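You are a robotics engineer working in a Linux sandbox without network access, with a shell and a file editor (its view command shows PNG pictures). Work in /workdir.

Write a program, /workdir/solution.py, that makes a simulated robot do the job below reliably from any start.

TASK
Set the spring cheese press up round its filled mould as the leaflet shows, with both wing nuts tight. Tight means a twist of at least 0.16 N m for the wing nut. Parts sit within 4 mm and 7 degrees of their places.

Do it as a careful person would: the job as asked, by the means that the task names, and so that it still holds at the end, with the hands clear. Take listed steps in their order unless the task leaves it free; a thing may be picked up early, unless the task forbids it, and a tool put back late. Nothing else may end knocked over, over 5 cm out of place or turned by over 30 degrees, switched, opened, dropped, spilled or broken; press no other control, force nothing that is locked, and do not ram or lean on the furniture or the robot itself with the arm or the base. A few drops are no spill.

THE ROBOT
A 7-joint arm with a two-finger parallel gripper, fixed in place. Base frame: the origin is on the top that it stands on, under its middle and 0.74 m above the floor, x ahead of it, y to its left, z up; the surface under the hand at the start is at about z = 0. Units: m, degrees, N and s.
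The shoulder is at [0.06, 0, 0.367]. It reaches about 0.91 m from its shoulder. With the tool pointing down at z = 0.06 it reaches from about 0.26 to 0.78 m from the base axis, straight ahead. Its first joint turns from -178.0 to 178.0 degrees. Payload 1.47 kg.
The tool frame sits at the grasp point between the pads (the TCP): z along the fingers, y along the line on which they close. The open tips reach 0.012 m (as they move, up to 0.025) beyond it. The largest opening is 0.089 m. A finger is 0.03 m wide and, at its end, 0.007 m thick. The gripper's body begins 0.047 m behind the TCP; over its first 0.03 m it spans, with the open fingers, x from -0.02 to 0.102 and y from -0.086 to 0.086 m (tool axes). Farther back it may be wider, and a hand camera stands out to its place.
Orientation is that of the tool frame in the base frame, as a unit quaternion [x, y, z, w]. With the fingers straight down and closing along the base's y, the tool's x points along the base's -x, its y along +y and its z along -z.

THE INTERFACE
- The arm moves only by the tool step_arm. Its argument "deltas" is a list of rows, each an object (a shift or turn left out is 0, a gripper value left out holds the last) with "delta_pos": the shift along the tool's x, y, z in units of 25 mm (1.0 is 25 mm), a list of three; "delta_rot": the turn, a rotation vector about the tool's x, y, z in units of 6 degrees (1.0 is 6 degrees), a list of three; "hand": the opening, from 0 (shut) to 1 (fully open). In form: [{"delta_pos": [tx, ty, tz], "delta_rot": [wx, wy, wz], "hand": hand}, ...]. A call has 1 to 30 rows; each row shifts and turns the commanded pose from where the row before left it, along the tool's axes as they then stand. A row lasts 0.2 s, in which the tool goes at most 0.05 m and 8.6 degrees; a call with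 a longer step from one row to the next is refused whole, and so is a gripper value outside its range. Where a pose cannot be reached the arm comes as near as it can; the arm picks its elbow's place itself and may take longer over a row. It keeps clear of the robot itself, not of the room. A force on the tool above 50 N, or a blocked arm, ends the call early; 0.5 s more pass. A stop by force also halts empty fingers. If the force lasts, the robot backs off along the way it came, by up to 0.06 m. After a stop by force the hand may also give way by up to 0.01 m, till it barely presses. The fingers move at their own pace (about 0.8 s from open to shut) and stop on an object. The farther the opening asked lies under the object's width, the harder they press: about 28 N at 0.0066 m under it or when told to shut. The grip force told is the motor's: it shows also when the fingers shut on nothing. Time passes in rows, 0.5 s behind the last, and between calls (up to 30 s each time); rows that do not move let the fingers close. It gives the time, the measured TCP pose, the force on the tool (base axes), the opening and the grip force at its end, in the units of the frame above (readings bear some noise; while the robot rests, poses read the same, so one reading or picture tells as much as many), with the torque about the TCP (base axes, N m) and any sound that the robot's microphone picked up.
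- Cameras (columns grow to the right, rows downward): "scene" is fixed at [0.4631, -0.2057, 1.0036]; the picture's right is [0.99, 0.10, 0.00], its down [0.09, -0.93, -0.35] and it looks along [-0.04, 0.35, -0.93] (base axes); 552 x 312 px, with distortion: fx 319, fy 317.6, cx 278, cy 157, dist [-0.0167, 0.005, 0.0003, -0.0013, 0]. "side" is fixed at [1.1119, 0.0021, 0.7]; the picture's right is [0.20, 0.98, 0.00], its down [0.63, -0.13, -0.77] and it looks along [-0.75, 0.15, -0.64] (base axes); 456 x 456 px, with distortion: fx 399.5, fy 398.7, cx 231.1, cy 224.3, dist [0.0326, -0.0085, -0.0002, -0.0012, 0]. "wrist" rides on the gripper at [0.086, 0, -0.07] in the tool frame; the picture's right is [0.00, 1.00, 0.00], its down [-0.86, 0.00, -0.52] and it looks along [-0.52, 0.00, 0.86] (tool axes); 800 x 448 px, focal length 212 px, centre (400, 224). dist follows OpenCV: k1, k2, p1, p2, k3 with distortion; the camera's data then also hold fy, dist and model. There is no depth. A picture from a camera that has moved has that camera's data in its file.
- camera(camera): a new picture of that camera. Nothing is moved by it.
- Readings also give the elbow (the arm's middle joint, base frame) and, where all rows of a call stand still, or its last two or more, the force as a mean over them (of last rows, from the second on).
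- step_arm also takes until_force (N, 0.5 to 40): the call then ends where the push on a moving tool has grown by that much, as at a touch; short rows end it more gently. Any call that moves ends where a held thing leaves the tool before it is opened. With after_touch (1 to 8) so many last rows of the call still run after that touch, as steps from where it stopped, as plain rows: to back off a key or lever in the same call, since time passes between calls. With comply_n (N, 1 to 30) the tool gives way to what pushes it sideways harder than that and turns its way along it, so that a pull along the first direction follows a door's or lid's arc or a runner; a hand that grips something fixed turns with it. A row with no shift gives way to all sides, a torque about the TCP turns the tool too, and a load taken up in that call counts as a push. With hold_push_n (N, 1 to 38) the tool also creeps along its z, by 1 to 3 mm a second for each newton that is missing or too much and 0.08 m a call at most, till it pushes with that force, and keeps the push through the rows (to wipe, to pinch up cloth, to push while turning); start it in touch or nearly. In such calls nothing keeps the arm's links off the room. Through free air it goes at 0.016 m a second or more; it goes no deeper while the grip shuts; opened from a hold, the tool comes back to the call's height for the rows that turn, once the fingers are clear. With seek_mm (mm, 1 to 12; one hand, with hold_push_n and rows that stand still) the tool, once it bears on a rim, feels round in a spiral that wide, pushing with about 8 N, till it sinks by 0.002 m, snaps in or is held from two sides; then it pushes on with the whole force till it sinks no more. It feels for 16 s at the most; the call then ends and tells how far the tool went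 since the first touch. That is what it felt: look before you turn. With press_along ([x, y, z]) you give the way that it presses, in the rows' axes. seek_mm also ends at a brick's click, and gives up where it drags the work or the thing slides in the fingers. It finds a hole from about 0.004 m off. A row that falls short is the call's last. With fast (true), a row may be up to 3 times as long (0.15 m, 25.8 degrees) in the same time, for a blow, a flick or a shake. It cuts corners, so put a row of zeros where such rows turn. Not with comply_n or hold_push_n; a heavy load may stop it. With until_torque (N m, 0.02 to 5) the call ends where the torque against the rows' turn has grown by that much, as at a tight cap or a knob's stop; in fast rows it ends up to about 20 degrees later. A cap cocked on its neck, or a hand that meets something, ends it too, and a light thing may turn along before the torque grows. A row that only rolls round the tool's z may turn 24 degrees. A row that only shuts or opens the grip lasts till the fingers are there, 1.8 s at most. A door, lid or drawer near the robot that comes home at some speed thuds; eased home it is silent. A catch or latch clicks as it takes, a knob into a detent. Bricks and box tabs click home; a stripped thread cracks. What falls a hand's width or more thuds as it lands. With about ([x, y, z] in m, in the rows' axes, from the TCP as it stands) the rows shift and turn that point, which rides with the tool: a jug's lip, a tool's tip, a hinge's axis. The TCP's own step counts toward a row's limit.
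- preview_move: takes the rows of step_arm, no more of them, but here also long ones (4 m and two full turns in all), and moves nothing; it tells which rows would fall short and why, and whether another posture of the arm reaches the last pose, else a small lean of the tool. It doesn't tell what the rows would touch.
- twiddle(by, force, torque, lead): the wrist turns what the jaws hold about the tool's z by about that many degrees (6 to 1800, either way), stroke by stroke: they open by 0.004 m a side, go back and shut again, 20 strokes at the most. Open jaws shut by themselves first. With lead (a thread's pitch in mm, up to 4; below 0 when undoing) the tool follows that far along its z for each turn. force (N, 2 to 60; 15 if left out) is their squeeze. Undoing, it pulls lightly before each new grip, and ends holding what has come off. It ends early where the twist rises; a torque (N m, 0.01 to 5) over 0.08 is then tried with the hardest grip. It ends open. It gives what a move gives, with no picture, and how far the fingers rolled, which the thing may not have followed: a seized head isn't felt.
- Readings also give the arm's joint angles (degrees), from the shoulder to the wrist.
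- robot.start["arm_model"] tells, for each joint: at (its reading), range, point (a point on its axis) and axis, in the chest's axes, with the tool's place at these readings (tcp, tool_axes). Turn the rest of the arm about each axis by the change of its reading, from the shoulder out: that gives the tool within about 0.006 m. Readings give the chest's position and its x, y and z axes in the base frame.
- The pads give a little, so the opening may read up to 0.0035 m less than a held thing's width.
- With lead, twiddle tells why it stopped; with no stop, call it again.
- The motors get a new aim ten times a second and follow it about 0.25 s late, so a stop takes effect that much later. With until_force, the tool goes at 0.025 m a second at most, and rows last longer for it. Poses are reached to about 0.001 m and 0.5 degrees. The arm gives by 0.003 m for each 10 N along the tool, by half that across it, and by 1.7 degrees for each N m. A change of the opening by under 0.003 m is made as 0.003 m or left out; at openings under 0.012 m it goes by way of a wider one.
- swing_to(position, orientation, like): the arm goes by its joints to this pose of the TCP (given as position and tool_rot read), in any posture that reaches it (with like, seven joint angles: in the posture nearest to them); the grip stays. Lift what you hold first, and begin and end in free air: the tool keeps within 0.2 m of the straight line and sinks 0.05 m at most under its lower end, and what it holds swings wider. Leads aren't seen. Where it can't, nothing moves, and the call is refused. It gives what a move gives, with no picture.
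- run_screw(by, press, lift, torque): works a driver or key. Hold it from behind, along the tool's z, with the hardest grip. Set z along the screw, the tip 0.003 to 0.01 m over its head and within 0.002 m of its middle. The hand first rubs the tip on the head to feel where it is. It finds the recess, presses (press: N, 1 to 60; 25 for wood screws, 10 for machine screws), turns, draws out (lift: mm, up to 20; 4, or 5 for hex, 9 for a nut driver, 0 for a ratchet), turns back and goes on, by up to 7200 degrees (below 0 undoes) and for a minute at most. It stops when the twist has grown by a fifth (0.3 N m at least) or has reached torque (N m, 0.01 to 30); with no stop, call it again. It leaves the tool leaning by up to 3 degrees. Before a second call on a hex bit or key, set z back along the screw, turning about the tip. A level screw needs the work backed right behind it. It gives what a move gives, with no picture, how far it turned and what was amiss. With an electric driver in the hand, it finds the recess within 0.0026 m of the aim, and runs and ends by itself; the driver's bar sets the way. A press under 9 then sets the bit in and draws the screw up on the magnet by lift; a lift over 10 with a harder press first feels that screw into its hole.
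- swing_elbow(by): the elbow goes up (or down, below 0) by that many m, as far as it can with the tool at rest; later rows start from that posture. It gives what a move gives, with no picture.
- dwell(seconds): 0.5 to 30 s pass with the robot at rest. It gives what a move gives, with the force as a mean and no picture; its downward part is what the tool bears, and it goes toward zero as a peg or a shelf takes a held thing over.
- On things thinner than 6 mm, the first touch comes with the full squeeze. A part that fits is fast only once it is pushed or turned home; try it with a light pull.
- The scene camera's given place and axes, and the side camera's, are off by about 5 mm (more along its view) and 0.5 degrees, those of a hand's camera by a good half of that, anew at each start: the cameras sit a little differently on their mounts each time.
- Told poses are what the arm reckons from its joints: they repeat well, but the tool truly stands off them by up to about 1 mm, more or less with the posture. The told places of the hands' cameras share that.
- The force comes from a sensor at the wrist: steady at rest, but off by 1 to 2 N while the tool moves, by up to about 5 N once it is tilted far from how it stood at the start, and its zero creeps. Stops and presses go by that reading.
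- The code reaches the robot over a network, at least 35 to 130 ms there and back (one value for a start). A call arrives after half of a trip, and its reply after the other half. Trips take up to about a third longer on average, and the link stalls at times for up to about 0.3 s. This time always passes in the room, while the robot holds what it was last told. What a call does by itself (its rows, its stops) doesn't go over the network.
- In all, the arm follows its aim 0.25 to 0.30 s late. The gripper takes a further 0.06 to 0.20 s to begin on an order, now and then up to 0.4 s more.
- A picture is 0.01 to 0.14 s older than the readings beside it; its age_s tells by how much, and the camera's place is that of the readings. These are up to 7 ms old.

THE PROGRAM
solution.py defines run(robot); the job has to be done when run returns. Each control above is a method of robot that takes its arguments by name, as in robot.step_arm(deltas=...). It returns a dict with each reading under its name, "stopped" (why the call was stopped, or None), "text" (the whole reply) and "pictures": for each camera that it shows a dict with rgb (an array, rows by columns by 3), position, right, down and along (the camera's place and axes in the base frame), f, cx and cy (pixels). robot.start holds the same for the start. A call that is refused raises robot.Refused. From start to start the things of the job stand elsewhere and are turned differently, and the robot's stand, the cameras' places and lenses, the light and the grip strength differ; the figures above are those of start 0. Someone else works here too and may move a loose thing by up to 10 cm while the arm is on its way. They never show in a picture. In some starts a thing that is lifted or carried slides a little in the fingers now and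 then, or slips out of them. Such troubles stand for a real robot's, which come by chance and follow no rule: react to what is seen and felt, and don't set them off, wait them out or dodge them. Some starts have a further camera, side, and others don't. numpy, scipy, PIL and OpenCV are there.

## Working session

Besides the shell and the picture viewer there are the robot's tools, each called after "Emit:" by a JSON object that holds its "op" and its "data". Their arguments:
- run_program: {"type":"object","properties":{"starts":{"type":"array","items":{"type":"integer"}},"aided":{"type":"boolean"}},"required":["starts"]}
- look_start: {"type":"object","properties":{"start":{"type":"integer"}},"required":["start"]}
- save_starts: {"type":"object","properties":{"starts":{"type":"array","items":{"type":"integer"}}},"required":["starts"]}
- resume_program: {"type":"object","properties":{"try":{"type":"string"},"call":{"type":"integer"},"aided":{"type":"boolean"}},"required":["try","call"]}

Start 0 reads:
time_s: 0.0
position: [0.191, 0.3745, 0.3137]
tool_rot: [0.001, 1.0, -0.001, -0.001]
wrist_force: [0.0, 0.0, 0.0]
torque: [0.0, 0.0, 0.0]
width: 0.0889
finger_force: 0.1
joint angles: [63.7, -13.0, 6.6, 132.9, 1.8, 60.2, -110.6]
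elbow: [0.0479, -0.011, 0.6641]
chest position: [0.0001, -0.0001, 0.3671]
chest axes: [[1.0, 0.0, 0.0], [0.0, 1.0, 0.0], [0.0, 0.0, 1.0]]
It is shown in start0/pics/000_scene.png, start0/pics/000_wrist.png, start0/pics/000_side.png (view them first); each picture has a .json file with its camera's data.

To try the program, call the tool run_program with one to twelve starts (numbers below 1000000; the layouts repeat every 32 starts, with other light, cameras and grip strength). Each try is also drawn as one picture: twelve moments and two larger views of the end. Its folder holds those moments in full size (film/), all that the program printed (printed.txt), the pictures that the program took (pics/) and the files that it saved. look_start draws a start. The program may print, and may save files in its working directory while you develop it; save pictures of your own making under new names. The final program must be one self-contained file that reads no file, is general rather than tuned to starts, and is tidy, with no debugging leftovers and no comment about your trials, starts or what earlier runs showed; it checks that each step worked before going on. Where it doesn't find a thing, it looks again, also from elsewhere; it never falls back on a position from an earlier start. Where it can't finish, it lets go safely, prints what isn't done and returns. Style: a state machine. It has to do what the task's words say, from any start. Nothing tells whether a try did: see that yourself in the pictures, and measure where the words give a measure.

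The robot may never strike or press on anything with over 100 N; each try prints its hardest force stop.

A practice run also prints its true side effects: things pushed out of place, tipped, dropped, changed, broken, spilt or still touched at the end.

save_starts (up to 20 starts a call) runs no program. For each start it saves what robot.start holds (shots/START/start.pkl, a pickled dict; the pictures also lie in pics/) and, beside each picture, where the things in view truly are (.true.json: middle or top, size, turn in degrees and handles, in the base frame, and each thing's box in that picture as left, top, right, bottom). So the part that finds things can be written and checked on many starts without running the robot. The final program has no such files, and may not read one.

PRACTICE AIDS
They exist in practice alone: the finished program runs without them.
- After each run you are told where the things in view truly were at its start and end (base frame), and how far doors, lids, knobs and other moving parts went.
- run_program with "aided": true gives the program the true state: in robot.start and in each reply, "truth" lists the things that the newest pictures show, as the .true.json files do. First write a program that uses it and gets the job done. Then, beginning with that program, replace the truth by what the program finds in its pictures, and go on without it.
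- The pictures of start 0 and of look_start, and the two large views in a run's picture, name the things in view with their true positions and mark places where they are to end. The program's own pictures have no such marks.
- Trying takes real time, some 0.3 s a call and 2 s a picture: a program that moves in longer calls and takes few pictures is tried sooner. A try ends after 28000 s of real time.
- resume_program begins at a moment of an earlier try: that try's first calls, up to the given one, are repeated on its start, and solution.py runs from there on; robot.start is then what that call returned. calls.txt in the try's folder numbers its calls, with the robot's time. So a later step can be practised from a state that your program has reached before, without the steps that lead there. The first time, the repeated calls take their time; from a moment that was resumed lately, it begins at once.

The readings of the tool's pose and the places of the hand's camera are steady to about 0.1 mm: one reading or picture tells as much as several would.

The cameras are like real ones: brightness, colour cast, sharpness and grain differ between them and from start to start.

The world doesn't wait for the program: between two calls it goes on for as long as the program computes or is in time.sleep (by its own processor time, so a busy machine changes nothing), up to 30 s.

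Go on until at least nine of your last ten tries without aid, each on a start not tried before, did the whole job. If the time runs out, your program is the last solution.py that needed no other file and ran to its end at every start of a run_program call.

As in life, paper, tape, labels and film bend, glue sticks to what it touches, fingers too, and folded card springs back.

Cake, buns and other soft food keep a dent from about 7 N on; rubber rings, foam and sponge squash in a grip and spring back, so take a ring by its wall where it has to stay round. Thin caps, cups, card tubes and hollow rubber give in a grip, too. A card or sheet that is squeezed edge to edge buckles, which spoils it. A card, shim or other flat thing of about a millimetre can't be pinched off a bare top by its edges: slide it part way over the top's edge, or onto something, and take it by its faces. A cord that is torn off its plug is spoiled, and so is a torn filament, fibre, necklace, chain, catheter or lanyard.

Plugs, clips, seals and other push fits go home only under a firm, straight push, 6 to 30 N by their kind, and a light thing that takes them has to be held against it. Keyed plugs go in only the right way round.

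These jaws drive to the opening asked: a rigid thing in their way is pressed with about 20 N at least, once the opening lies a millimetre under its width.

```bash
cd /workdir; ls -laR . | head -50; cat start0/pics/*.json; nproc; free -g; python3 -c "import cv2, scipy, numpy; print(cv2.__version__, scipy.__version__, numpy.__version__)"
```

```text
.:
total 16
drwxr-xr-x  4 agent agent 4096 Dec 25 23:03 .
drwxr-xr-x 22 root  root  4096 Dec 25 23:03 ..
drwxr-xr-x  2 agent agent 4096 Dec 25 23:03 pics
drwxr-xr-x  3 agent agent 4096 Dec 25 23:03 start0

./pics:
total 8
drwxr-xr-x 2 agent agent 4096 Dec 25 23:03 .
drwxr-xr-x 4 agent agent 4096 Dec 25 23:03 ..

./start0:
total 12
drwxr-xr-x 3 agent agent 4096 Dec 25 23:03 .
drwxr-xr-x 4 agent agent 4096 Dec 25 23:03 ..
drwxr-xr-x 2 agent agent 4096 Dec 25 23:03 pics

./start0/pics:
total 996
drwxr-xr-x 2 agent agent   4096 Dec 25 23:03 .
drwxr-xr-x 3 agent agent   4096 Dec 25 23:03 ..
-rw-r--r-- 1 agent agent    274 Jan  1  1970 000_scene.json
-rw-r--r-- 1 agent agent 250352 Jan  1  1970 000_scene.png
-rw-r--r-- 1 agent agent    272 Jan  1  1970 000_side.json
-rw-r--r-- 1 agent agent 293867 Jan  1  1970 000_side.png
-rw-r--r-- 1 agent agent    196 Jan  1  1970 000_wrist.json
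-rw-r--r-- 1 agent agent 448243 Jan  1  1970 000_wrist.png
{"position": [0.4631, -0.2057, 1.0036], "right": [0.9948, 0.1014, 0.0], "down": [0.0948, -0.9301, -0.3549], "along": [-0.036, 0.353, -0.9349], "f": 319.0, "cx": 278.0, "cy": 157.0, "fy": 317.6, "dist": [-0.0167, 0.005, 0.0003, -0.0013, 0], "model": "radial", "age_s": 0.072}{"position": [1.1119, 0.0021, 0.7], "right": [0.1972, 0.9804, 0.0], "down": [0.6267, -0.126, -0.769], "along": [-0.7539, 0.1516, -0.6392], "f": 399.5, "cx": 231.1, "cy": 224.3, "fy": 398.7, "dist": [0.0326, -0.0085, -0.0002, -0.0012, 0], "model": "radial", "age_s": 0.074}{"position": [0.1046, 0.3748, 0.3828], "right": [0.0014, 1.0, -0.001], "down": [0.8569, -0.0007, 0.5154], "along": [0.5154, -0.0016, -0.8569], "f": 212.0, "cx": 400.0, "cy": 224.0, "age_s": 0.043}2
               total        used        free      shared  buff/cache   available
Mem:               3           0           3           0           0           3
Swap:              0           0           0
4.12.0 1.16.1 2.3.5
```

View /workdir/start0/pics/000_scene.png

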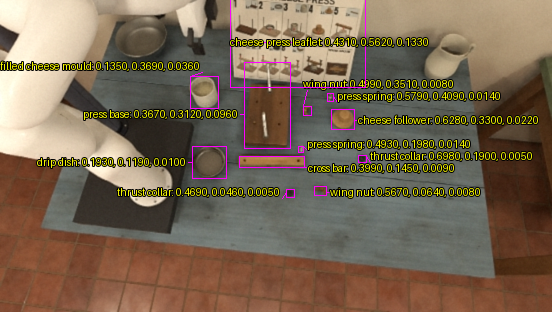

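View /workdir/start0/pics/000_wrist.png

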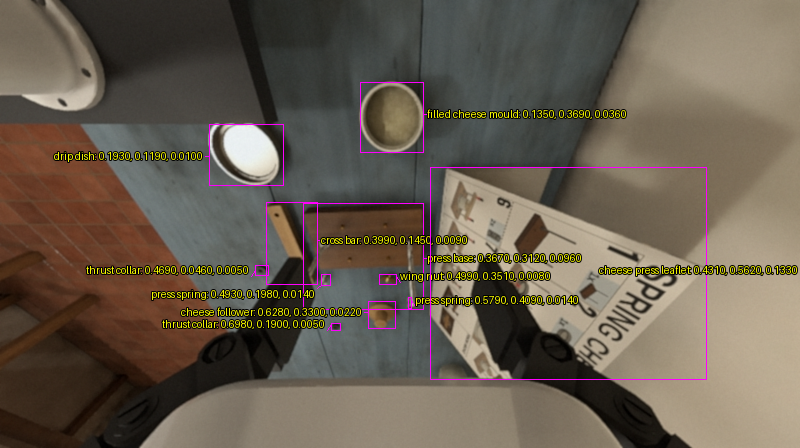

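View /workdir/start0/pics/000_side.png

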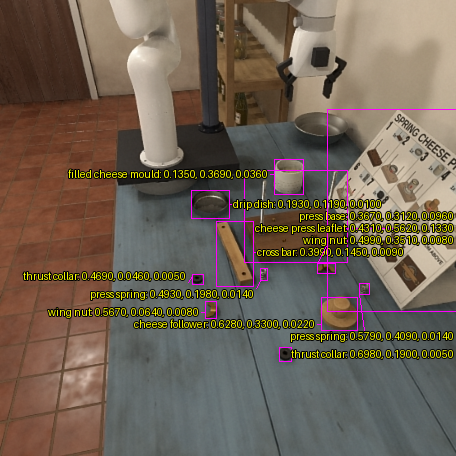

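Emit:
{"op": "save_starts", "data": {"starts": [0,1,2,3,4,5,6,7,8,9,10,11,12,13,14,15]}}

```text
shots/0: start.pkl, pics/000_scene.true.json, pics/000_wrist.true.json, pics/000_side.true.json
shots/1: start.pkl, pics/000_scene.true.json, pics/000_wrist.true.json, pics/000_side.true.json
shots/2: start.pkl, pics/000_scene.true.json, pics/000_wrist.true.json, pics/000_side.true.json
shots/3: start.pkl, pics/000_scene.true.json, pics/000_wrist.true.json, pics/000_side.true.json
shots/4: start.pkl, pics/000_scene.true.json, pics/000_wrist.true.json, pics/000_side.true.json
shots/5: start.pkl, pics/000_scene.true.json, pics/000_wrist.true.json, pics/000_side.true.json
shots/6: start.pkl, pics/000_scene.true.json, pics/000_wrist.true.json, pics/000_side.true.json
shots/7: start.pkl, pics/000_scene.true.json, pics/000_wrist.true.json, pics/000_side.true.json
shots/8: start.pkl, pics/000_scene.true.json, pics/000_wrist.true.json, pics/000_side.true.json
shots/9: start.pkl, pics/000_scene.true.json, pics/000_wrist.true.json, pics/000_side.true.json
shots/10: start.pkl, pics/000_scene.true.json, pics/000_wrist.true.json, pics/000_side.true.json
shots/11: start.pkl, pics/000_scene.true.json, pics/000_wrist.true.json, pics/000_side.true.json
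shots/12: start.pkl, pics/000_scene.true.json, pics/000_wrist.true.json, pics/000_side.true.json
shots/13: start.pkl, pics/000_scene.true.json, pics/000_wrist.true.json, pics/000_side.true.json
shots/14: start.pkl, pics/000_scene.true.json, pics/000_wrist.true.json, pics/000_side.true.json
shots/15: start.pkl, pics/000_scene.true.json, pics/000_wrist.true.json, pics/000_side.true.json
```

Emit:
{"op": "look_start", "data": {"start": 1}}

```text
time_s: 0.0
position: [0.2611, -0.2617, 0.2893]
tool_rot: [0.0, 1.0, 0.0, 0.0]
wrist_force: [0.0, 0.0, 0.0]
torque: [0.0, 0.0, 0.0]
width: 0.0887
finger_force: 0.1
joint angles: [-57.1, -25.1, 4.4, 147.5, 2.2, 57.6, 125.7]
elbow: [0.0211, 0.0669, 0.6551]
chest position: [-0.0002, -0.0002, 0.3671]
chest axes: [[1.0, -0.0004, 0.0], [0.0004, 1.0, 0.0], [0.0, 0.0, 1.0]]
pictures: runs/002_start1/pics/000_scene.png, runs/002_start1/pics/000_wrist.png, runs/002_start1/pics/000_side.png
```

```bash
cd /workdir; ls shots/0 shots/0/pics; for c in scene wrist side; do cat shots/0/pics/000_$c.true.json; echo; done; python3 -c "
import pickle
d=pickle.load(open('shots/0/start.pkl','rb'))
for k,v in d.items():
    if k=='pictures':
        for c,p in v.items(): print(c,{a:(b if a!='rgb' else b.shape) for a,b in p.items()})
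    else: print(k,v)
"
```

```text
shots/0:
pics
start.pkl

shots/0/pics:
000_scene.json
000_scene.png
000_scene.true.json
000_side.json
000_side.png
000_side.true.json
000_wrist.json
000_wrist.png
000_wrist.true.json
{"time_s": 0.0, "things": [{"name": "press base", "centre": [0.367, 0.312, 0.096], "size": [0.23, 0.144, 0.193], "yaw": -88.0, "tilt": 0, "foot_top_z": [0.0, 0.193], "box": [244, 62, 290, 148]}, {"name": "drip dish", "centre": [0.193, 0.119, 0.01], "size": [0.108, 0.108, 0.02], "yaw": 16.0, "tilt": 0, "foot_top_z": [0.0, 0.02], "box": [192, 146, 226, 178]}, {"name": "filled cheese mould", "centre": [0.135, 0.369, 0.036], "size": [0.084, 0.084, 0.072], "yaw": -176.0, "tilt": 0, "foot_top_z": [0.0, 0.072], "box": [190, 76, 218, 108]}, {"name": "cheese follower", "centre": [0.628, 0.33, 0.022], "size": [0.076, 0.076, 0.044], "yaw": 28.0, "tilt": 0, "foot_top_z": [0.0, 0.044], "box": [331, 109, 354, 129]}, {"name": "cross bar", "centre": [0.399, 0.145, 0.009], "size": [0.216, 0.03, 0.018], "yaw": 6.0, "tilt": 0, "foot_top_z": [0.0, 0.018], "box": [239, 156, 304, 167]}, {"name": "press spring", "centre": [0.579, 0.409, 0.014], "size": [0.015, 0.015, 0.028], "yaw": 105.0, "tilt": 0, "foot_top_z": [0.0, 0.028], "box": [327, 93, 333, 101]}, {"name": "thrust collar", "centre": [0.469, 0.046, 0.005], "size": [0.024, 0.024, 0.009], "yaw": -141.0, "tilt": 0, "foot_top_z": [0.0, 0.009], "box": [286, 189, 294, 197]}, {"name": "press spring", "centre": [0.493, 0.198, 0.014], "size": [0.015, 0.015, 0.028], "yaw": -140.0, "tilt": 0, "foot_top_z": [0.0, 0.028], "box": [298, 146, 303, 152]}, {"name": "thrust collar", "centre": [0.698, 0.19, 0.005], "size": [0.024, 0.024, 0.009], "yaw": -28.0, "tilt": 0, "foot_top_z": [0.0, 0.009], "box": [358, 155, 366, 162]}, {"name": "wing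 nut", "centre": [0.567, 0.064, 0.008], "size": [0.042, 0.016, 0.021], "yaw": -16.0, "tilt": 90, "foot_top_z": [0.0, 0.016], "box": [314, 186, 326, 195]}, {"name": "wing nut", "centre": [0.499, 0.351, 0.008], "size": [0.042, 0.016, 0.021], "yaw": 73.0, "tilt": 90, "foot_top_z": [0.0, 0.016], "box": [303, 106, 311, 115]}, {"name": "cheese press leaflet", "centre": [0.431, 0.562, 0.133], "size": [0.42, 0.193, 0.265], "yaw": 0.0, "tilt": 0, "foot_top_z": [0.0, 0.265], "box": [230, -2, 365, 87]}]}
{"time_s": 0.0, "things": [{"name": "press base", "centre": [0.367, 0.312, 0.096], "size": [0.23, 0.144, 0.193], "yaw": -88.0, "tilt": 0, "foot_top_z": [0.0, 0.193], "box": [303, 203, 423, 309]}, {"name": "drip dish", "centre": [0.193, 0.119, 0.01], "size": [0.108, 0.108, 0.02], "yaw": 16.0, "tilt": 0, "foot_top_z": [0.0, 0.02], "box": [209, 124, 283, 185]}, {"name": "filled cheese mould", "centre": [0.135, 0.369, 0.036], "size": [0.084, 0.084, 0.072], "yaw": -176.0, "tilt": 0, "foot_top_z": [0.0, 0.072], "box": [360, 82, 423, 152]}, {"name": "cheese follower", "centre": [0.628, 0.33, 0.022], "size": [0.076, 0.076, 0.044], "yaw": 28.0, "tilt": 0, "foot_top_z": [0.0, 0.044], "box": [368, 301, 395, 328]}, {"name": "cross bar", "centre": [0.399, 0.145, 0.009], "size": [0.216, 0.03, 0.018], "yaw": 6.0, "tilt": 0, "foot_top_z": [0.0, 0.018], "box": [266, 202, 317, 284]}, {"name": "press spring", "centre": [0.579, 0.409, 0.014], "size": [0.015, 0.015, 0.028], "yaw": 105.0, "tilt": 0, "foot_top_z": [0.0, 0.028], "box": [408, 297, 411, 308]}, {"name": "thrust collar", "centre": [0.469, 0.046, 0.005], "size": [0.024, 0.024, 0.009], "yaw": -141.0, "tilt": 0, "foot_top_z": [0.0, 0.009], "box": [255, 265, 268, 275]}, {"name": "press spring", "centre": [0.493, 0.198, 0.014], "size": [0.015, 0.015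, 0.028], "yaw": -140.0, "tilt": 0, "foot_top_z": [0.0, 0.028], "box": [321, 274, 330, 285]}, {"name": "thrust collar", "centre": [0.698, 0.19, 0.005], "size": [0.024, 0.024, 0.009], "yaw": -28.0, "tilt": 0, "foot_top_z": [0.0, 0.009], "box": [331, 323, 340, 330]}, {"name": "wing nut", "centre": [0.567, 0.064, 0.008], "size": [0.042, 0.016, 0.021], "yaw": -16.0, "tilt": 90, "foot_top_z": [0.0, 0.016]}, {"name": "wing nut", "centre": [0.499, 0.351, 0.008], "size": [0.042, 0.016, 0.021], "yaw": 73.0, "tilt": 90, "foot_top_z": [0.0, 0.016], "box": [379, 274, 396, 284]}, {"name": "cheese press leaflet", "centre": [0.431, 0.562, 0.133], "size": [0.42, 0.193, 0.265], "yaw": 0.0, "tilt": 0, "foot_top_z": [0.0, 0.265], "box": [430, 167, 706, 379]}]}
{"time_s": 0.0, "things": [{"name": "press base", "centre": [0.367, 0.312, 0.096], "size": [0.23, 0.144, 0.193], "yaw": -88.0, "tilt": 0, "foot_top_z": [0.0, 0.193], "box": [244, 170, 347, 262]}, {"name": "drip dish", "centre": [0.193, 0.119, 0.01], "size": [0.108, 0.108, 0.02], "yaw": 16.0, "tilt": 0, "foot_top_z": [0.0, 0.02], "box": [191, 190, 229, 218]}, {"name": "filled cheese mould", "centre": [0.135, 0.369, 0.036], "size": [0.084, 0.084, 0.072], "yaw": -176.0, "tilt": 0, "foot_top_z": [0.0, 0.072], "box": [274, 159, 303, 194]}, {"name": "cheese follower", "centre": [0.628, 0.33, 0.022], "size": [0.076, 0.076, 0.044], "yaw": 28.0, "tilt": 0, "foot_top_z": [0.0, 0.044], "box": [321, 297, 357, 330]}, {"name": "cross bar", "centre": [0.399, 0.145, 0.009], "size": [0.216, 0.03, 0.018], "yaw": 6.0, "tilt": 0, "foot_top_z": [0.0, 0.018], "box": [216, 221, 253, 286]}, {"name": "press spring", "centre": [0.579, 0.409, 0.014], "size": [0.015, 0.015, 0.028], "yaw": 105.0, "tilt": 0, "foot_top_z": [0.0, 0.028], "box": [359, 283, 369, 294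]}, {"name": "thrust collar", "centre": [0.469, 0.046, 0.005], "size": [0.024, 0.024, 0.009], "yaw": -141.0, "tilt": 0, "foot_top_z": [0.0, 0.009], "box": [192, 274, 203, 284]}, {"name": "press spring", "centre": [0.493, 0.198, 0.014], "size": [0.015, 0.015, 0.028], "yaw": -140.0, "tilt": 0, "foot_top_z": [0.0, 0.028], "box": [260, 268, 267, 280]}, {"name": "thrust collar", "centre": [0.698, 0.19, 0.005], "size": [0.024, 0.024, 0.009], "yaw": -28.0, "tilt": 0, "foot_top_z": [0.0, 0.009], "box": [279, 347, 291, 361]}, {"name": "wing nut", "centre": [0.567, 0.064, 0.008], "size": [0.042, 0.016, 0.021], "yaw": -16.0, "tilt": 90, "foot_top_z": [0.0, 0.016], "box": [205, 301, 216, 318]}, {"name": "wing nut", "centre": [0.499, 0.351, 0.008], "size": [0.042, 0.016, 0.021], "yaw": 73.0, "tilt": 90, "foot_top_z": [0.0, 0.016], "box": [317, 263, 335, 273]}, {"name": "cheese press leaflet", "centre": [0.431, 0.562, 0.133], "size": [0.42, 0.193, 0.265], "yaw": 0.0, "tilt": 0, "foot_top_z": [0.0, 0.265], "box": [327, 109, 464, 311]}]}
stopped None
text time_s: 0.0
position: [0.191, 0.3745, 0.3137]
tool_rot: [0.001, 1.0, -0.001, -0.001]
wrist_force: [0.0, 0.0, 0.0]
torque: [0.0, 0.0, 0.0]
width: 0.0889
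finger_force: 0.1
joint angles: [63.7, -13.0, 6.6, 132.9, 1.8, 60.2, -110.6]
elbow: [0.0479, -0.011, 0.6641]
chest position: [0.0001, -0.0001, 0.3671]
chest axes: [[1.0, 0.0, 0.0], [0.0, 1.0, 0.0], [0.0, 0.0, 1.0]]
time_s 0.0
position [0.191, 0.3745, 0.3137]
tool_rot [0.001, 1.0, -0.001, -0.001]
wrist_force [0.0, 0.0, 0.0]
torque [0.0, 0.0, 0.0]
width 0.0889
finger_force 0.1
joint angles [63.7, -13.0, 6.6, 132.9, 1.8, 60.2, -110.6]
elbow [0.0479, -0.011, 0.6641]
chest position [0.0001, -0.0001, 0.3671]
chest axes [[1.0, 0.0, 0.0], [0.0, 1.0, 0.0], [0.0, 0.0, 1.0]]
scene {'position': array([ 0.4631, -0.2057,  1.0036]), 'right': array([0.9948, 0.1014, 0.    ]), 'down': array([ 0.0948, -0.9301, -0.3549]), 'along': array([-0.036 ,  0.353 , -0.9349]), 'f': 319.0, 'cx': 278.0, 'cy': 157.0, 'fy': 317.6, 'dist': array([-0.0167,  0.005 ,  0.0003, -0.0013,  0.    ]), 'model': 'radial', 'age_s': 0.072, 'rgb': (312, 552, 3)}
wrist {'position': array([0.1046, 0.3748, 0.3828]), 'right': array([ 0.0014,  1.    , -0.001 ]), 'down': array([ 8.569e-01, -7.000e-04,  5.154e-01]), 'along': array([ 0.5154, -0.0016, -0.8569]), 'f': 212.0, 'cx': 400.0, 'cy': 224.0, 'age_s': 0.043, 'rgb': (448, 800, 3)}
side {'position': array([1.1119, 0.0021, 0.7   ]), 'right': array([0.1972, 0.9804, 0.    ]), 'down': array([ 0.6267, -0.126 , -0.769 ]), 'along': array([-0.7539,  0.1516, -0.6392]), 'f': 399.5, 'cx': 231.1, 'cy': 224.3, 'fy': 398.7, 'dist': array([ 0.0326, -0.0085, -0.0002, -0.0012,  0.    ]), 'model': 'radial', 'age_s': 0.074, 'rgb': (456, 456, 3)}
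arm_model {'at': [63.69, -13.02, 6.61, 132.86, 1.76, 60.17, -110.63], 'range': [[-175.0, 175.0], [-116.0, 118.0], [-175.0, 175.0], [-3.0, 181.0], [-175.0, 175.0], [-95.0, 178.0], [-175.0, 175.0]], 'point': [[0.06, 0.0, 0.0], [0.06, 0.0, 0.0], [0.0307, -0.0592, 0.2855], [0.0478, -0.011, 0.2973], [0.1644, 0.3036, 0.1936], [0.1644, 0.3036, 0.1936], [0.1913, 0.3746, 0.0965]], 'axis': [[0.0, 0.0, 1.0], [-0.8964, 0.4433, 0.0], [-0.0999, -0.202, 0.9743], [-0.9401, 0.3399, -0.0259], [0.3068, 0.8107, -0.4986], [-0.9351, 0.3544, 0.0008], [-0.0012, -0.001, -1.0]], 'slides': [False, False, False, False, False, False, False], 'tcp': [0.1911, 0.3745, -0.0533], 'tool_axes': [[-1.0, 0.0023, 0.0012], [0.0023, 1.0, -0.001], [-0.0012, -0.001, -1.0]]}
```

View /workdir/runs/002_start1/pics/000_scene.png

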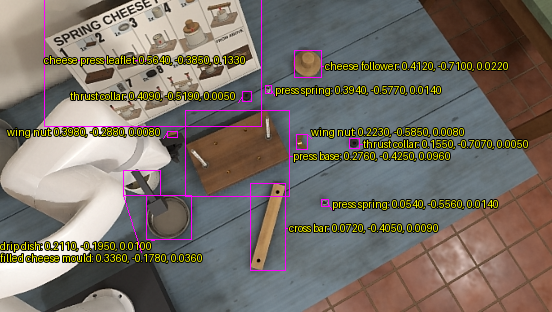

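Emit:
{"op": "save_starts", "data": {"starts": [16,17,18,19,20,21,22,23,24,25,26,27,28,29,30,31]}}

```text
shots/16: start.pkl, pics/000_scene.true.json, pics/000_wrist.true.json, pics/000_side.true.json
shots/17: start.pkl, pics/000_scene.true.json, pics/000_wrist.true.json, pics/000_side.true.json
shots/18: start.pkl, pics/000_scene.true.json, pics/000_wrist.true.json, pics/000_side.true.json
shots/19: start.pkl, pics/000_scene.true.json, pics/000_wrist.true.json, pics/000_side.true.json
shots/20: start.pkl, pics/000_scene.true.json, pics/000_wrist.true.json, pics/000_side.true.json
shots/21: start.pkl, pics/000_scene.true.json, pics/000_wrist.true.json, pics/000_side.true.json
shots/22: start.pkl, pics/000_scene.true.json, pics/000_wrist.true.json, pics/000_side.true.json
shots/23: start.pkl, pics/000_scene.true.json, pics/000_wrist.true.json, pics/000_side.true.json
shots/24: start.pkl, pics/000_scene.true.json, pics/000_wrist.true.json, pics/000_side.true.json
shots/25: start.pkl, pics/000_scene.true.json, pics/000_wrist.true.json, pics/000_side.true.json
shots/26: start.pkl, pics/000_scene.true.json, pics/000_wrist.true.json, pics/000_side.true.json
shots/27: start.pkl, pics/000_scene.true.json, pics/000_wrist.true.json, pics/000_side.true.json
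shots/28: start.pkl, pics/000_scene.true.json, pics/000_wrist.true.json, pics/000_side.true.json
shots/29: start.pkl, pics/000_scene.true.json, pics/000_wrist.true.json, pics/000_side.true.json
shots/30: start.pkl, pics/000_scene.true.json, pics/000_wrist.true.json, pics/000_side.true.json
shots/31: start.pkl, pics/000_scene.true.json, pics/000_wrist.true.json, pics/000_side.true.json
```

```bash
cd /workdir; mkdir -p dev; cat > dev/sheet.py <<'E'
import pickle, numpy as np, cv2, json, glob, sys
def sheet(starts, cam, out, cols=4, size=None):
    ims=[]
    for s in starts:
        d=pickle.load(open(f'shots/{s}/start.pkl','rb'))
        if cam not in d['pictures']: 
            im=np.zeros((100,100,3),np.uint8)
        else: im=d['pictures'][cam]['rgb'][:,:,::-1].copy()
        if size: im=cv2.resize(im,size)
        cv2.putText(im,str(s),(5,20),0,0.7,(0,255,255),2)
        ims.append(im)
    rows=[np.hstack(ims[i:i+cols]) for i in range(0,len(ims),cols)]
    cv2.imwrite(out,np.vstack(rows))
sheet(range(16),'scene','dev/s0.png',4,(480,272))
sheet(range(16,32),'scene','dev/s1.png',4,(480,272))
for s in range(32):
    d=pickle.load(open(f'shots/{s}/start.pkl','rb'))
    print(s,d['position'],list(d['pictures']),{c:(p['rgb'].shape[:2],round(p['f'])) for c,p in d['pictures'].items()}, np.round(d['pictures']['scene']['position'],2))
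E
python3 dev/sheet.py
```

```text
0 [0.191, 0.3745, 0.3137] ['scene', 'wrist', 'side'] {'scene': ((312, 552), 319), 'wrist': ((448, 800), 212), 'side': ((456, 456), 400)} [ 0.46 -0.21  1.  ]
1 [0.2611, -0.2617, 0.2893] ['scene', 'wrist', 'side'] {'scene': ((312, 552), 393), 'wrist': ((448, 800), 212), 'side': ((456, 456), 506)} [ 0.03 -0.4   1.01]
2 [0.4868, 0.2198, 0.2898] ['scene', 'wrist', 'side'] {'scene': ((312, 552), 337), 'wrist': ((448, 800), 212), 'side': ((456, 456), 615)} [ 0.5  -0.27  0.98]
3 [0.4539, 0.0913, 0.3142] ['scene', 'wrist', 'side'] {'scene': ((312, 552), 327), 'wrist': ((448, 800), 212), 'side': ((456, 456), 615)} [0.59 0.04 1.  ]
4 [0.5262, -0.0914, 0.252] ['scene', 'wrist', 'side'] {'scene': ((312, 552), 310), 'wrist': ((448, 800), 212), 'side': ((456, 456), 615)} [ 0.67 -0.04  0.97]
5 [0.4607, -0.0481, 0.3451] ['scene', 'wrist', 'side'] {'scene': ((312, 552), 353), 'wrist': ((448, 800), 212), 'side': ((456, 456), 615)} [ 0.29 -0.43  1.03]
6 [0.2589, -0.335, 0.3398] ['scene', 'wrist', 'side'] {'scene': ((312, 552), 330), 'wrist': ((448, 800), 212), 'side': ((456, 456), 471)} [ 0.42 -0.48  1.02]
7 [0.4074, -0.2198, 0.3444] ['scene', 'wrist', 'side'] {'scene': ((312, 552), 370), 'wrist': ((448, 800), 212), 'side': ((456, 456), 615)} [ 0.55 -0.14  0.98]
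8 [0.4107, 0.2122, 0.3542] ['scene', 'wrist', 'side'] {'scene': ((312, 552), 339), 'wrist': ((448, 800), 212), 'side': ((456, 456), 480)} [ 0.36 -0.16  0.99]
9 [0.2576, -0.2827, 0.2892] ['scene', 'wrist', 'side'] {'scene': ((312, 552), 380), 'wrist': ((448, 800), 212), 'side': ((456, 456), 615)} [ 0.36 -0.54  1.01]
10 [0.457, -0.2374, 0.2754] ['scene', 'wrist', 'side'] {'scene': ((312, 552), 321), 'wrist': ((448, 800), 212), 'side': ((456, 456), 451)} [ 0.47 -0.03  1.03]
11 [0.4548, 0.0835, 0.3017] ['scene', 'wrist', 'side'] {'scene': ((312, 552), 408), 'wrist': ((448, 800), 212), 'side': ((456, 456), 472)} [ 0.3  -0.35  1.  ]
12 [0.3359, 0.4103, 0.2881] ['scene', 'wrist', 'side'] {'scene': ((312, 552), 408), 'wrist': ((448, 800), 212), 'side': ((456, 456), 474)} [-0.09  0.56  1.  ]
13 [0.4577, 0.0678, 0.276] ['scene', 'wrist', 'side'] {'scene': ((312, 552), 284), 'wrist': ((448, 800), 212), 'side': ((456, 456), 615)} [ 0.6  -0.1   1.03]
14 [0.4551, 0.2793, 0.3049] ['scene', 'wrist', 'side'] {'scene': ((312, 552), 408), 'wrist': ((448, 800), 212), 'side': ((456, 456), 460)} [-0.11  0.33  1.35]
15 [0.2772, 0.3429, 0.3106] ['scene', 'wrist', 'side'] {'scene': ((312, 552), 408), 'wrist': ((448, 800), 212), 'side': ((456, 456), 615)} [ 0.41 -0.18  1.3 ]
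16 [0.4621, -0.0197, 0.2846] ['scene', 'wrist', 'side'] {'scene': ((312, 552), 408), 'wrist': ((448, 800), 212), 'side': ((456, 456), 463)} [ 0.76 -0.2   1.35]
17 [0.4063, 0.2223, 0.333] ['scene', 'wrist', 'side'] {'scene': ((312, 552), 408), 'wrist': ((448, 800), 212), 'side': ((456, 456), 567)} [ 0.77 -0.22  1.37]
18 [0.2235, 0.2934, 0.3108] ['scene', 'wrist', 'side'] {'scene': ((312, 552), 330), 'wrist': ((448, 800), 212), 'side': ((456, 456), 512)} [ 0.59 -0.21  1.06]
19 [0.4473, 0.1202, 0.2891] ['scene', 'wrist', 'side'] {'scene': ((312, 552), 280), 'wrist': ((448, 800), 212), 'side': ((456, 456), 477)} [0.54 0.24 1.07]
20 [0.4634, -0.0116, 0.2767] ['scene', 'wrist', 'side'] {'scene': ((312, 552), 408), 'wrist': ((448, 800), 212), 'side': ((456, 456), 536)} [ 0.44 -0.19  1.37]
21 [0.4228, -0.1953, 0.2865] ['scene', 'wrist', 'side'] {'scene': ((312, 552), 271), 'wrist': ((448, 800), 212), 'side': ((456, 456), 524)} [-0.08 -0.45  1.09]
22 [0.336, -0.3823, 0.2644] ['scene', 'wrist', 'side'] {'scene': ((312, 552), 314), 'wrist': ((448, 800), 212), 'side': ((456, 456), 615)} [ 0.06 -0.49  1.  ]
23 [0.4395, -0.145, 0.2956] ['scene', 'wrist', 'side'] {'scene': ((312, 552), 310), 'wrist': ((448, 800), 212), 'side': ((456, 456), 492)} [ 0.52 -0.01  1.04]
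24 [0.3947, -0.1841, 0.2879] ['scene', 'wrist', 'side'] {'scene': ((312, 552), 408), 'wrist': ((448, 800), 212), 'side': ((456, 456), 615)} [ 0.41 -0.21  1.04]
25 [0.4578, -0.0663, 0.3317] ['scene', 'wrist', 'side'] {'scene': ((312, 552), 300), 'wrist': ((448, 800), 212), 'side': ((456, 456), 506)} [0.53 0.35 1.06]
26 [0.4227, 0.1085, 0.3585] ['scene', 'wrist', 'side'] {'scene': ((312, 552), 277), 'wrist': ((448, 800), 212), 'side': ((456, 456), 615)} [ 0.44 -0.26  1.02]
27 [0.0985, -0.3898, 0.3504] ['scene', 'wrist', 'side'] {'scene': ((312, 552), 408), 'wrist': ((448, 800), 212), 'side': ((456, 456), 448)} [ 0.03 -0.36  1.08]
28 [0.1929, 0.3414, 0.3313] ['scene', 'wrist', 'side'] {'scene': ((312, 552), 302), 'wrist': ((448, 800), 212), 'side': ((456, 456), 615)} [ 0.65 -0.17  1.01]
29 [0.438, -0.2292, 0.3119] ['scene', 'wrist', 'side'] {'scene': ((312, 552), 336), 'wrist': ((448, 800), 212), 'side': ((456, 456), 511)} [0.39 0.07 1.03]
30 [0.3643, 0.1447, 0.3406] ['scene', 'wrist', 'side'] {'scene': ((312, 552), 336), 'wrist': ((448, 800), 212), 'side': ((456, 456), 581)} [ 0.69 -0.24  1.1 ]
31 [0.4858, 0.0714, 0.3098] ['scene', 'wrist', 'side'] {'scene': ((312, 552), 408), 'wrist': ((448, 800), 212), 'side': ((456, 456), 542)} [0.29 0.41 1.34]
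```

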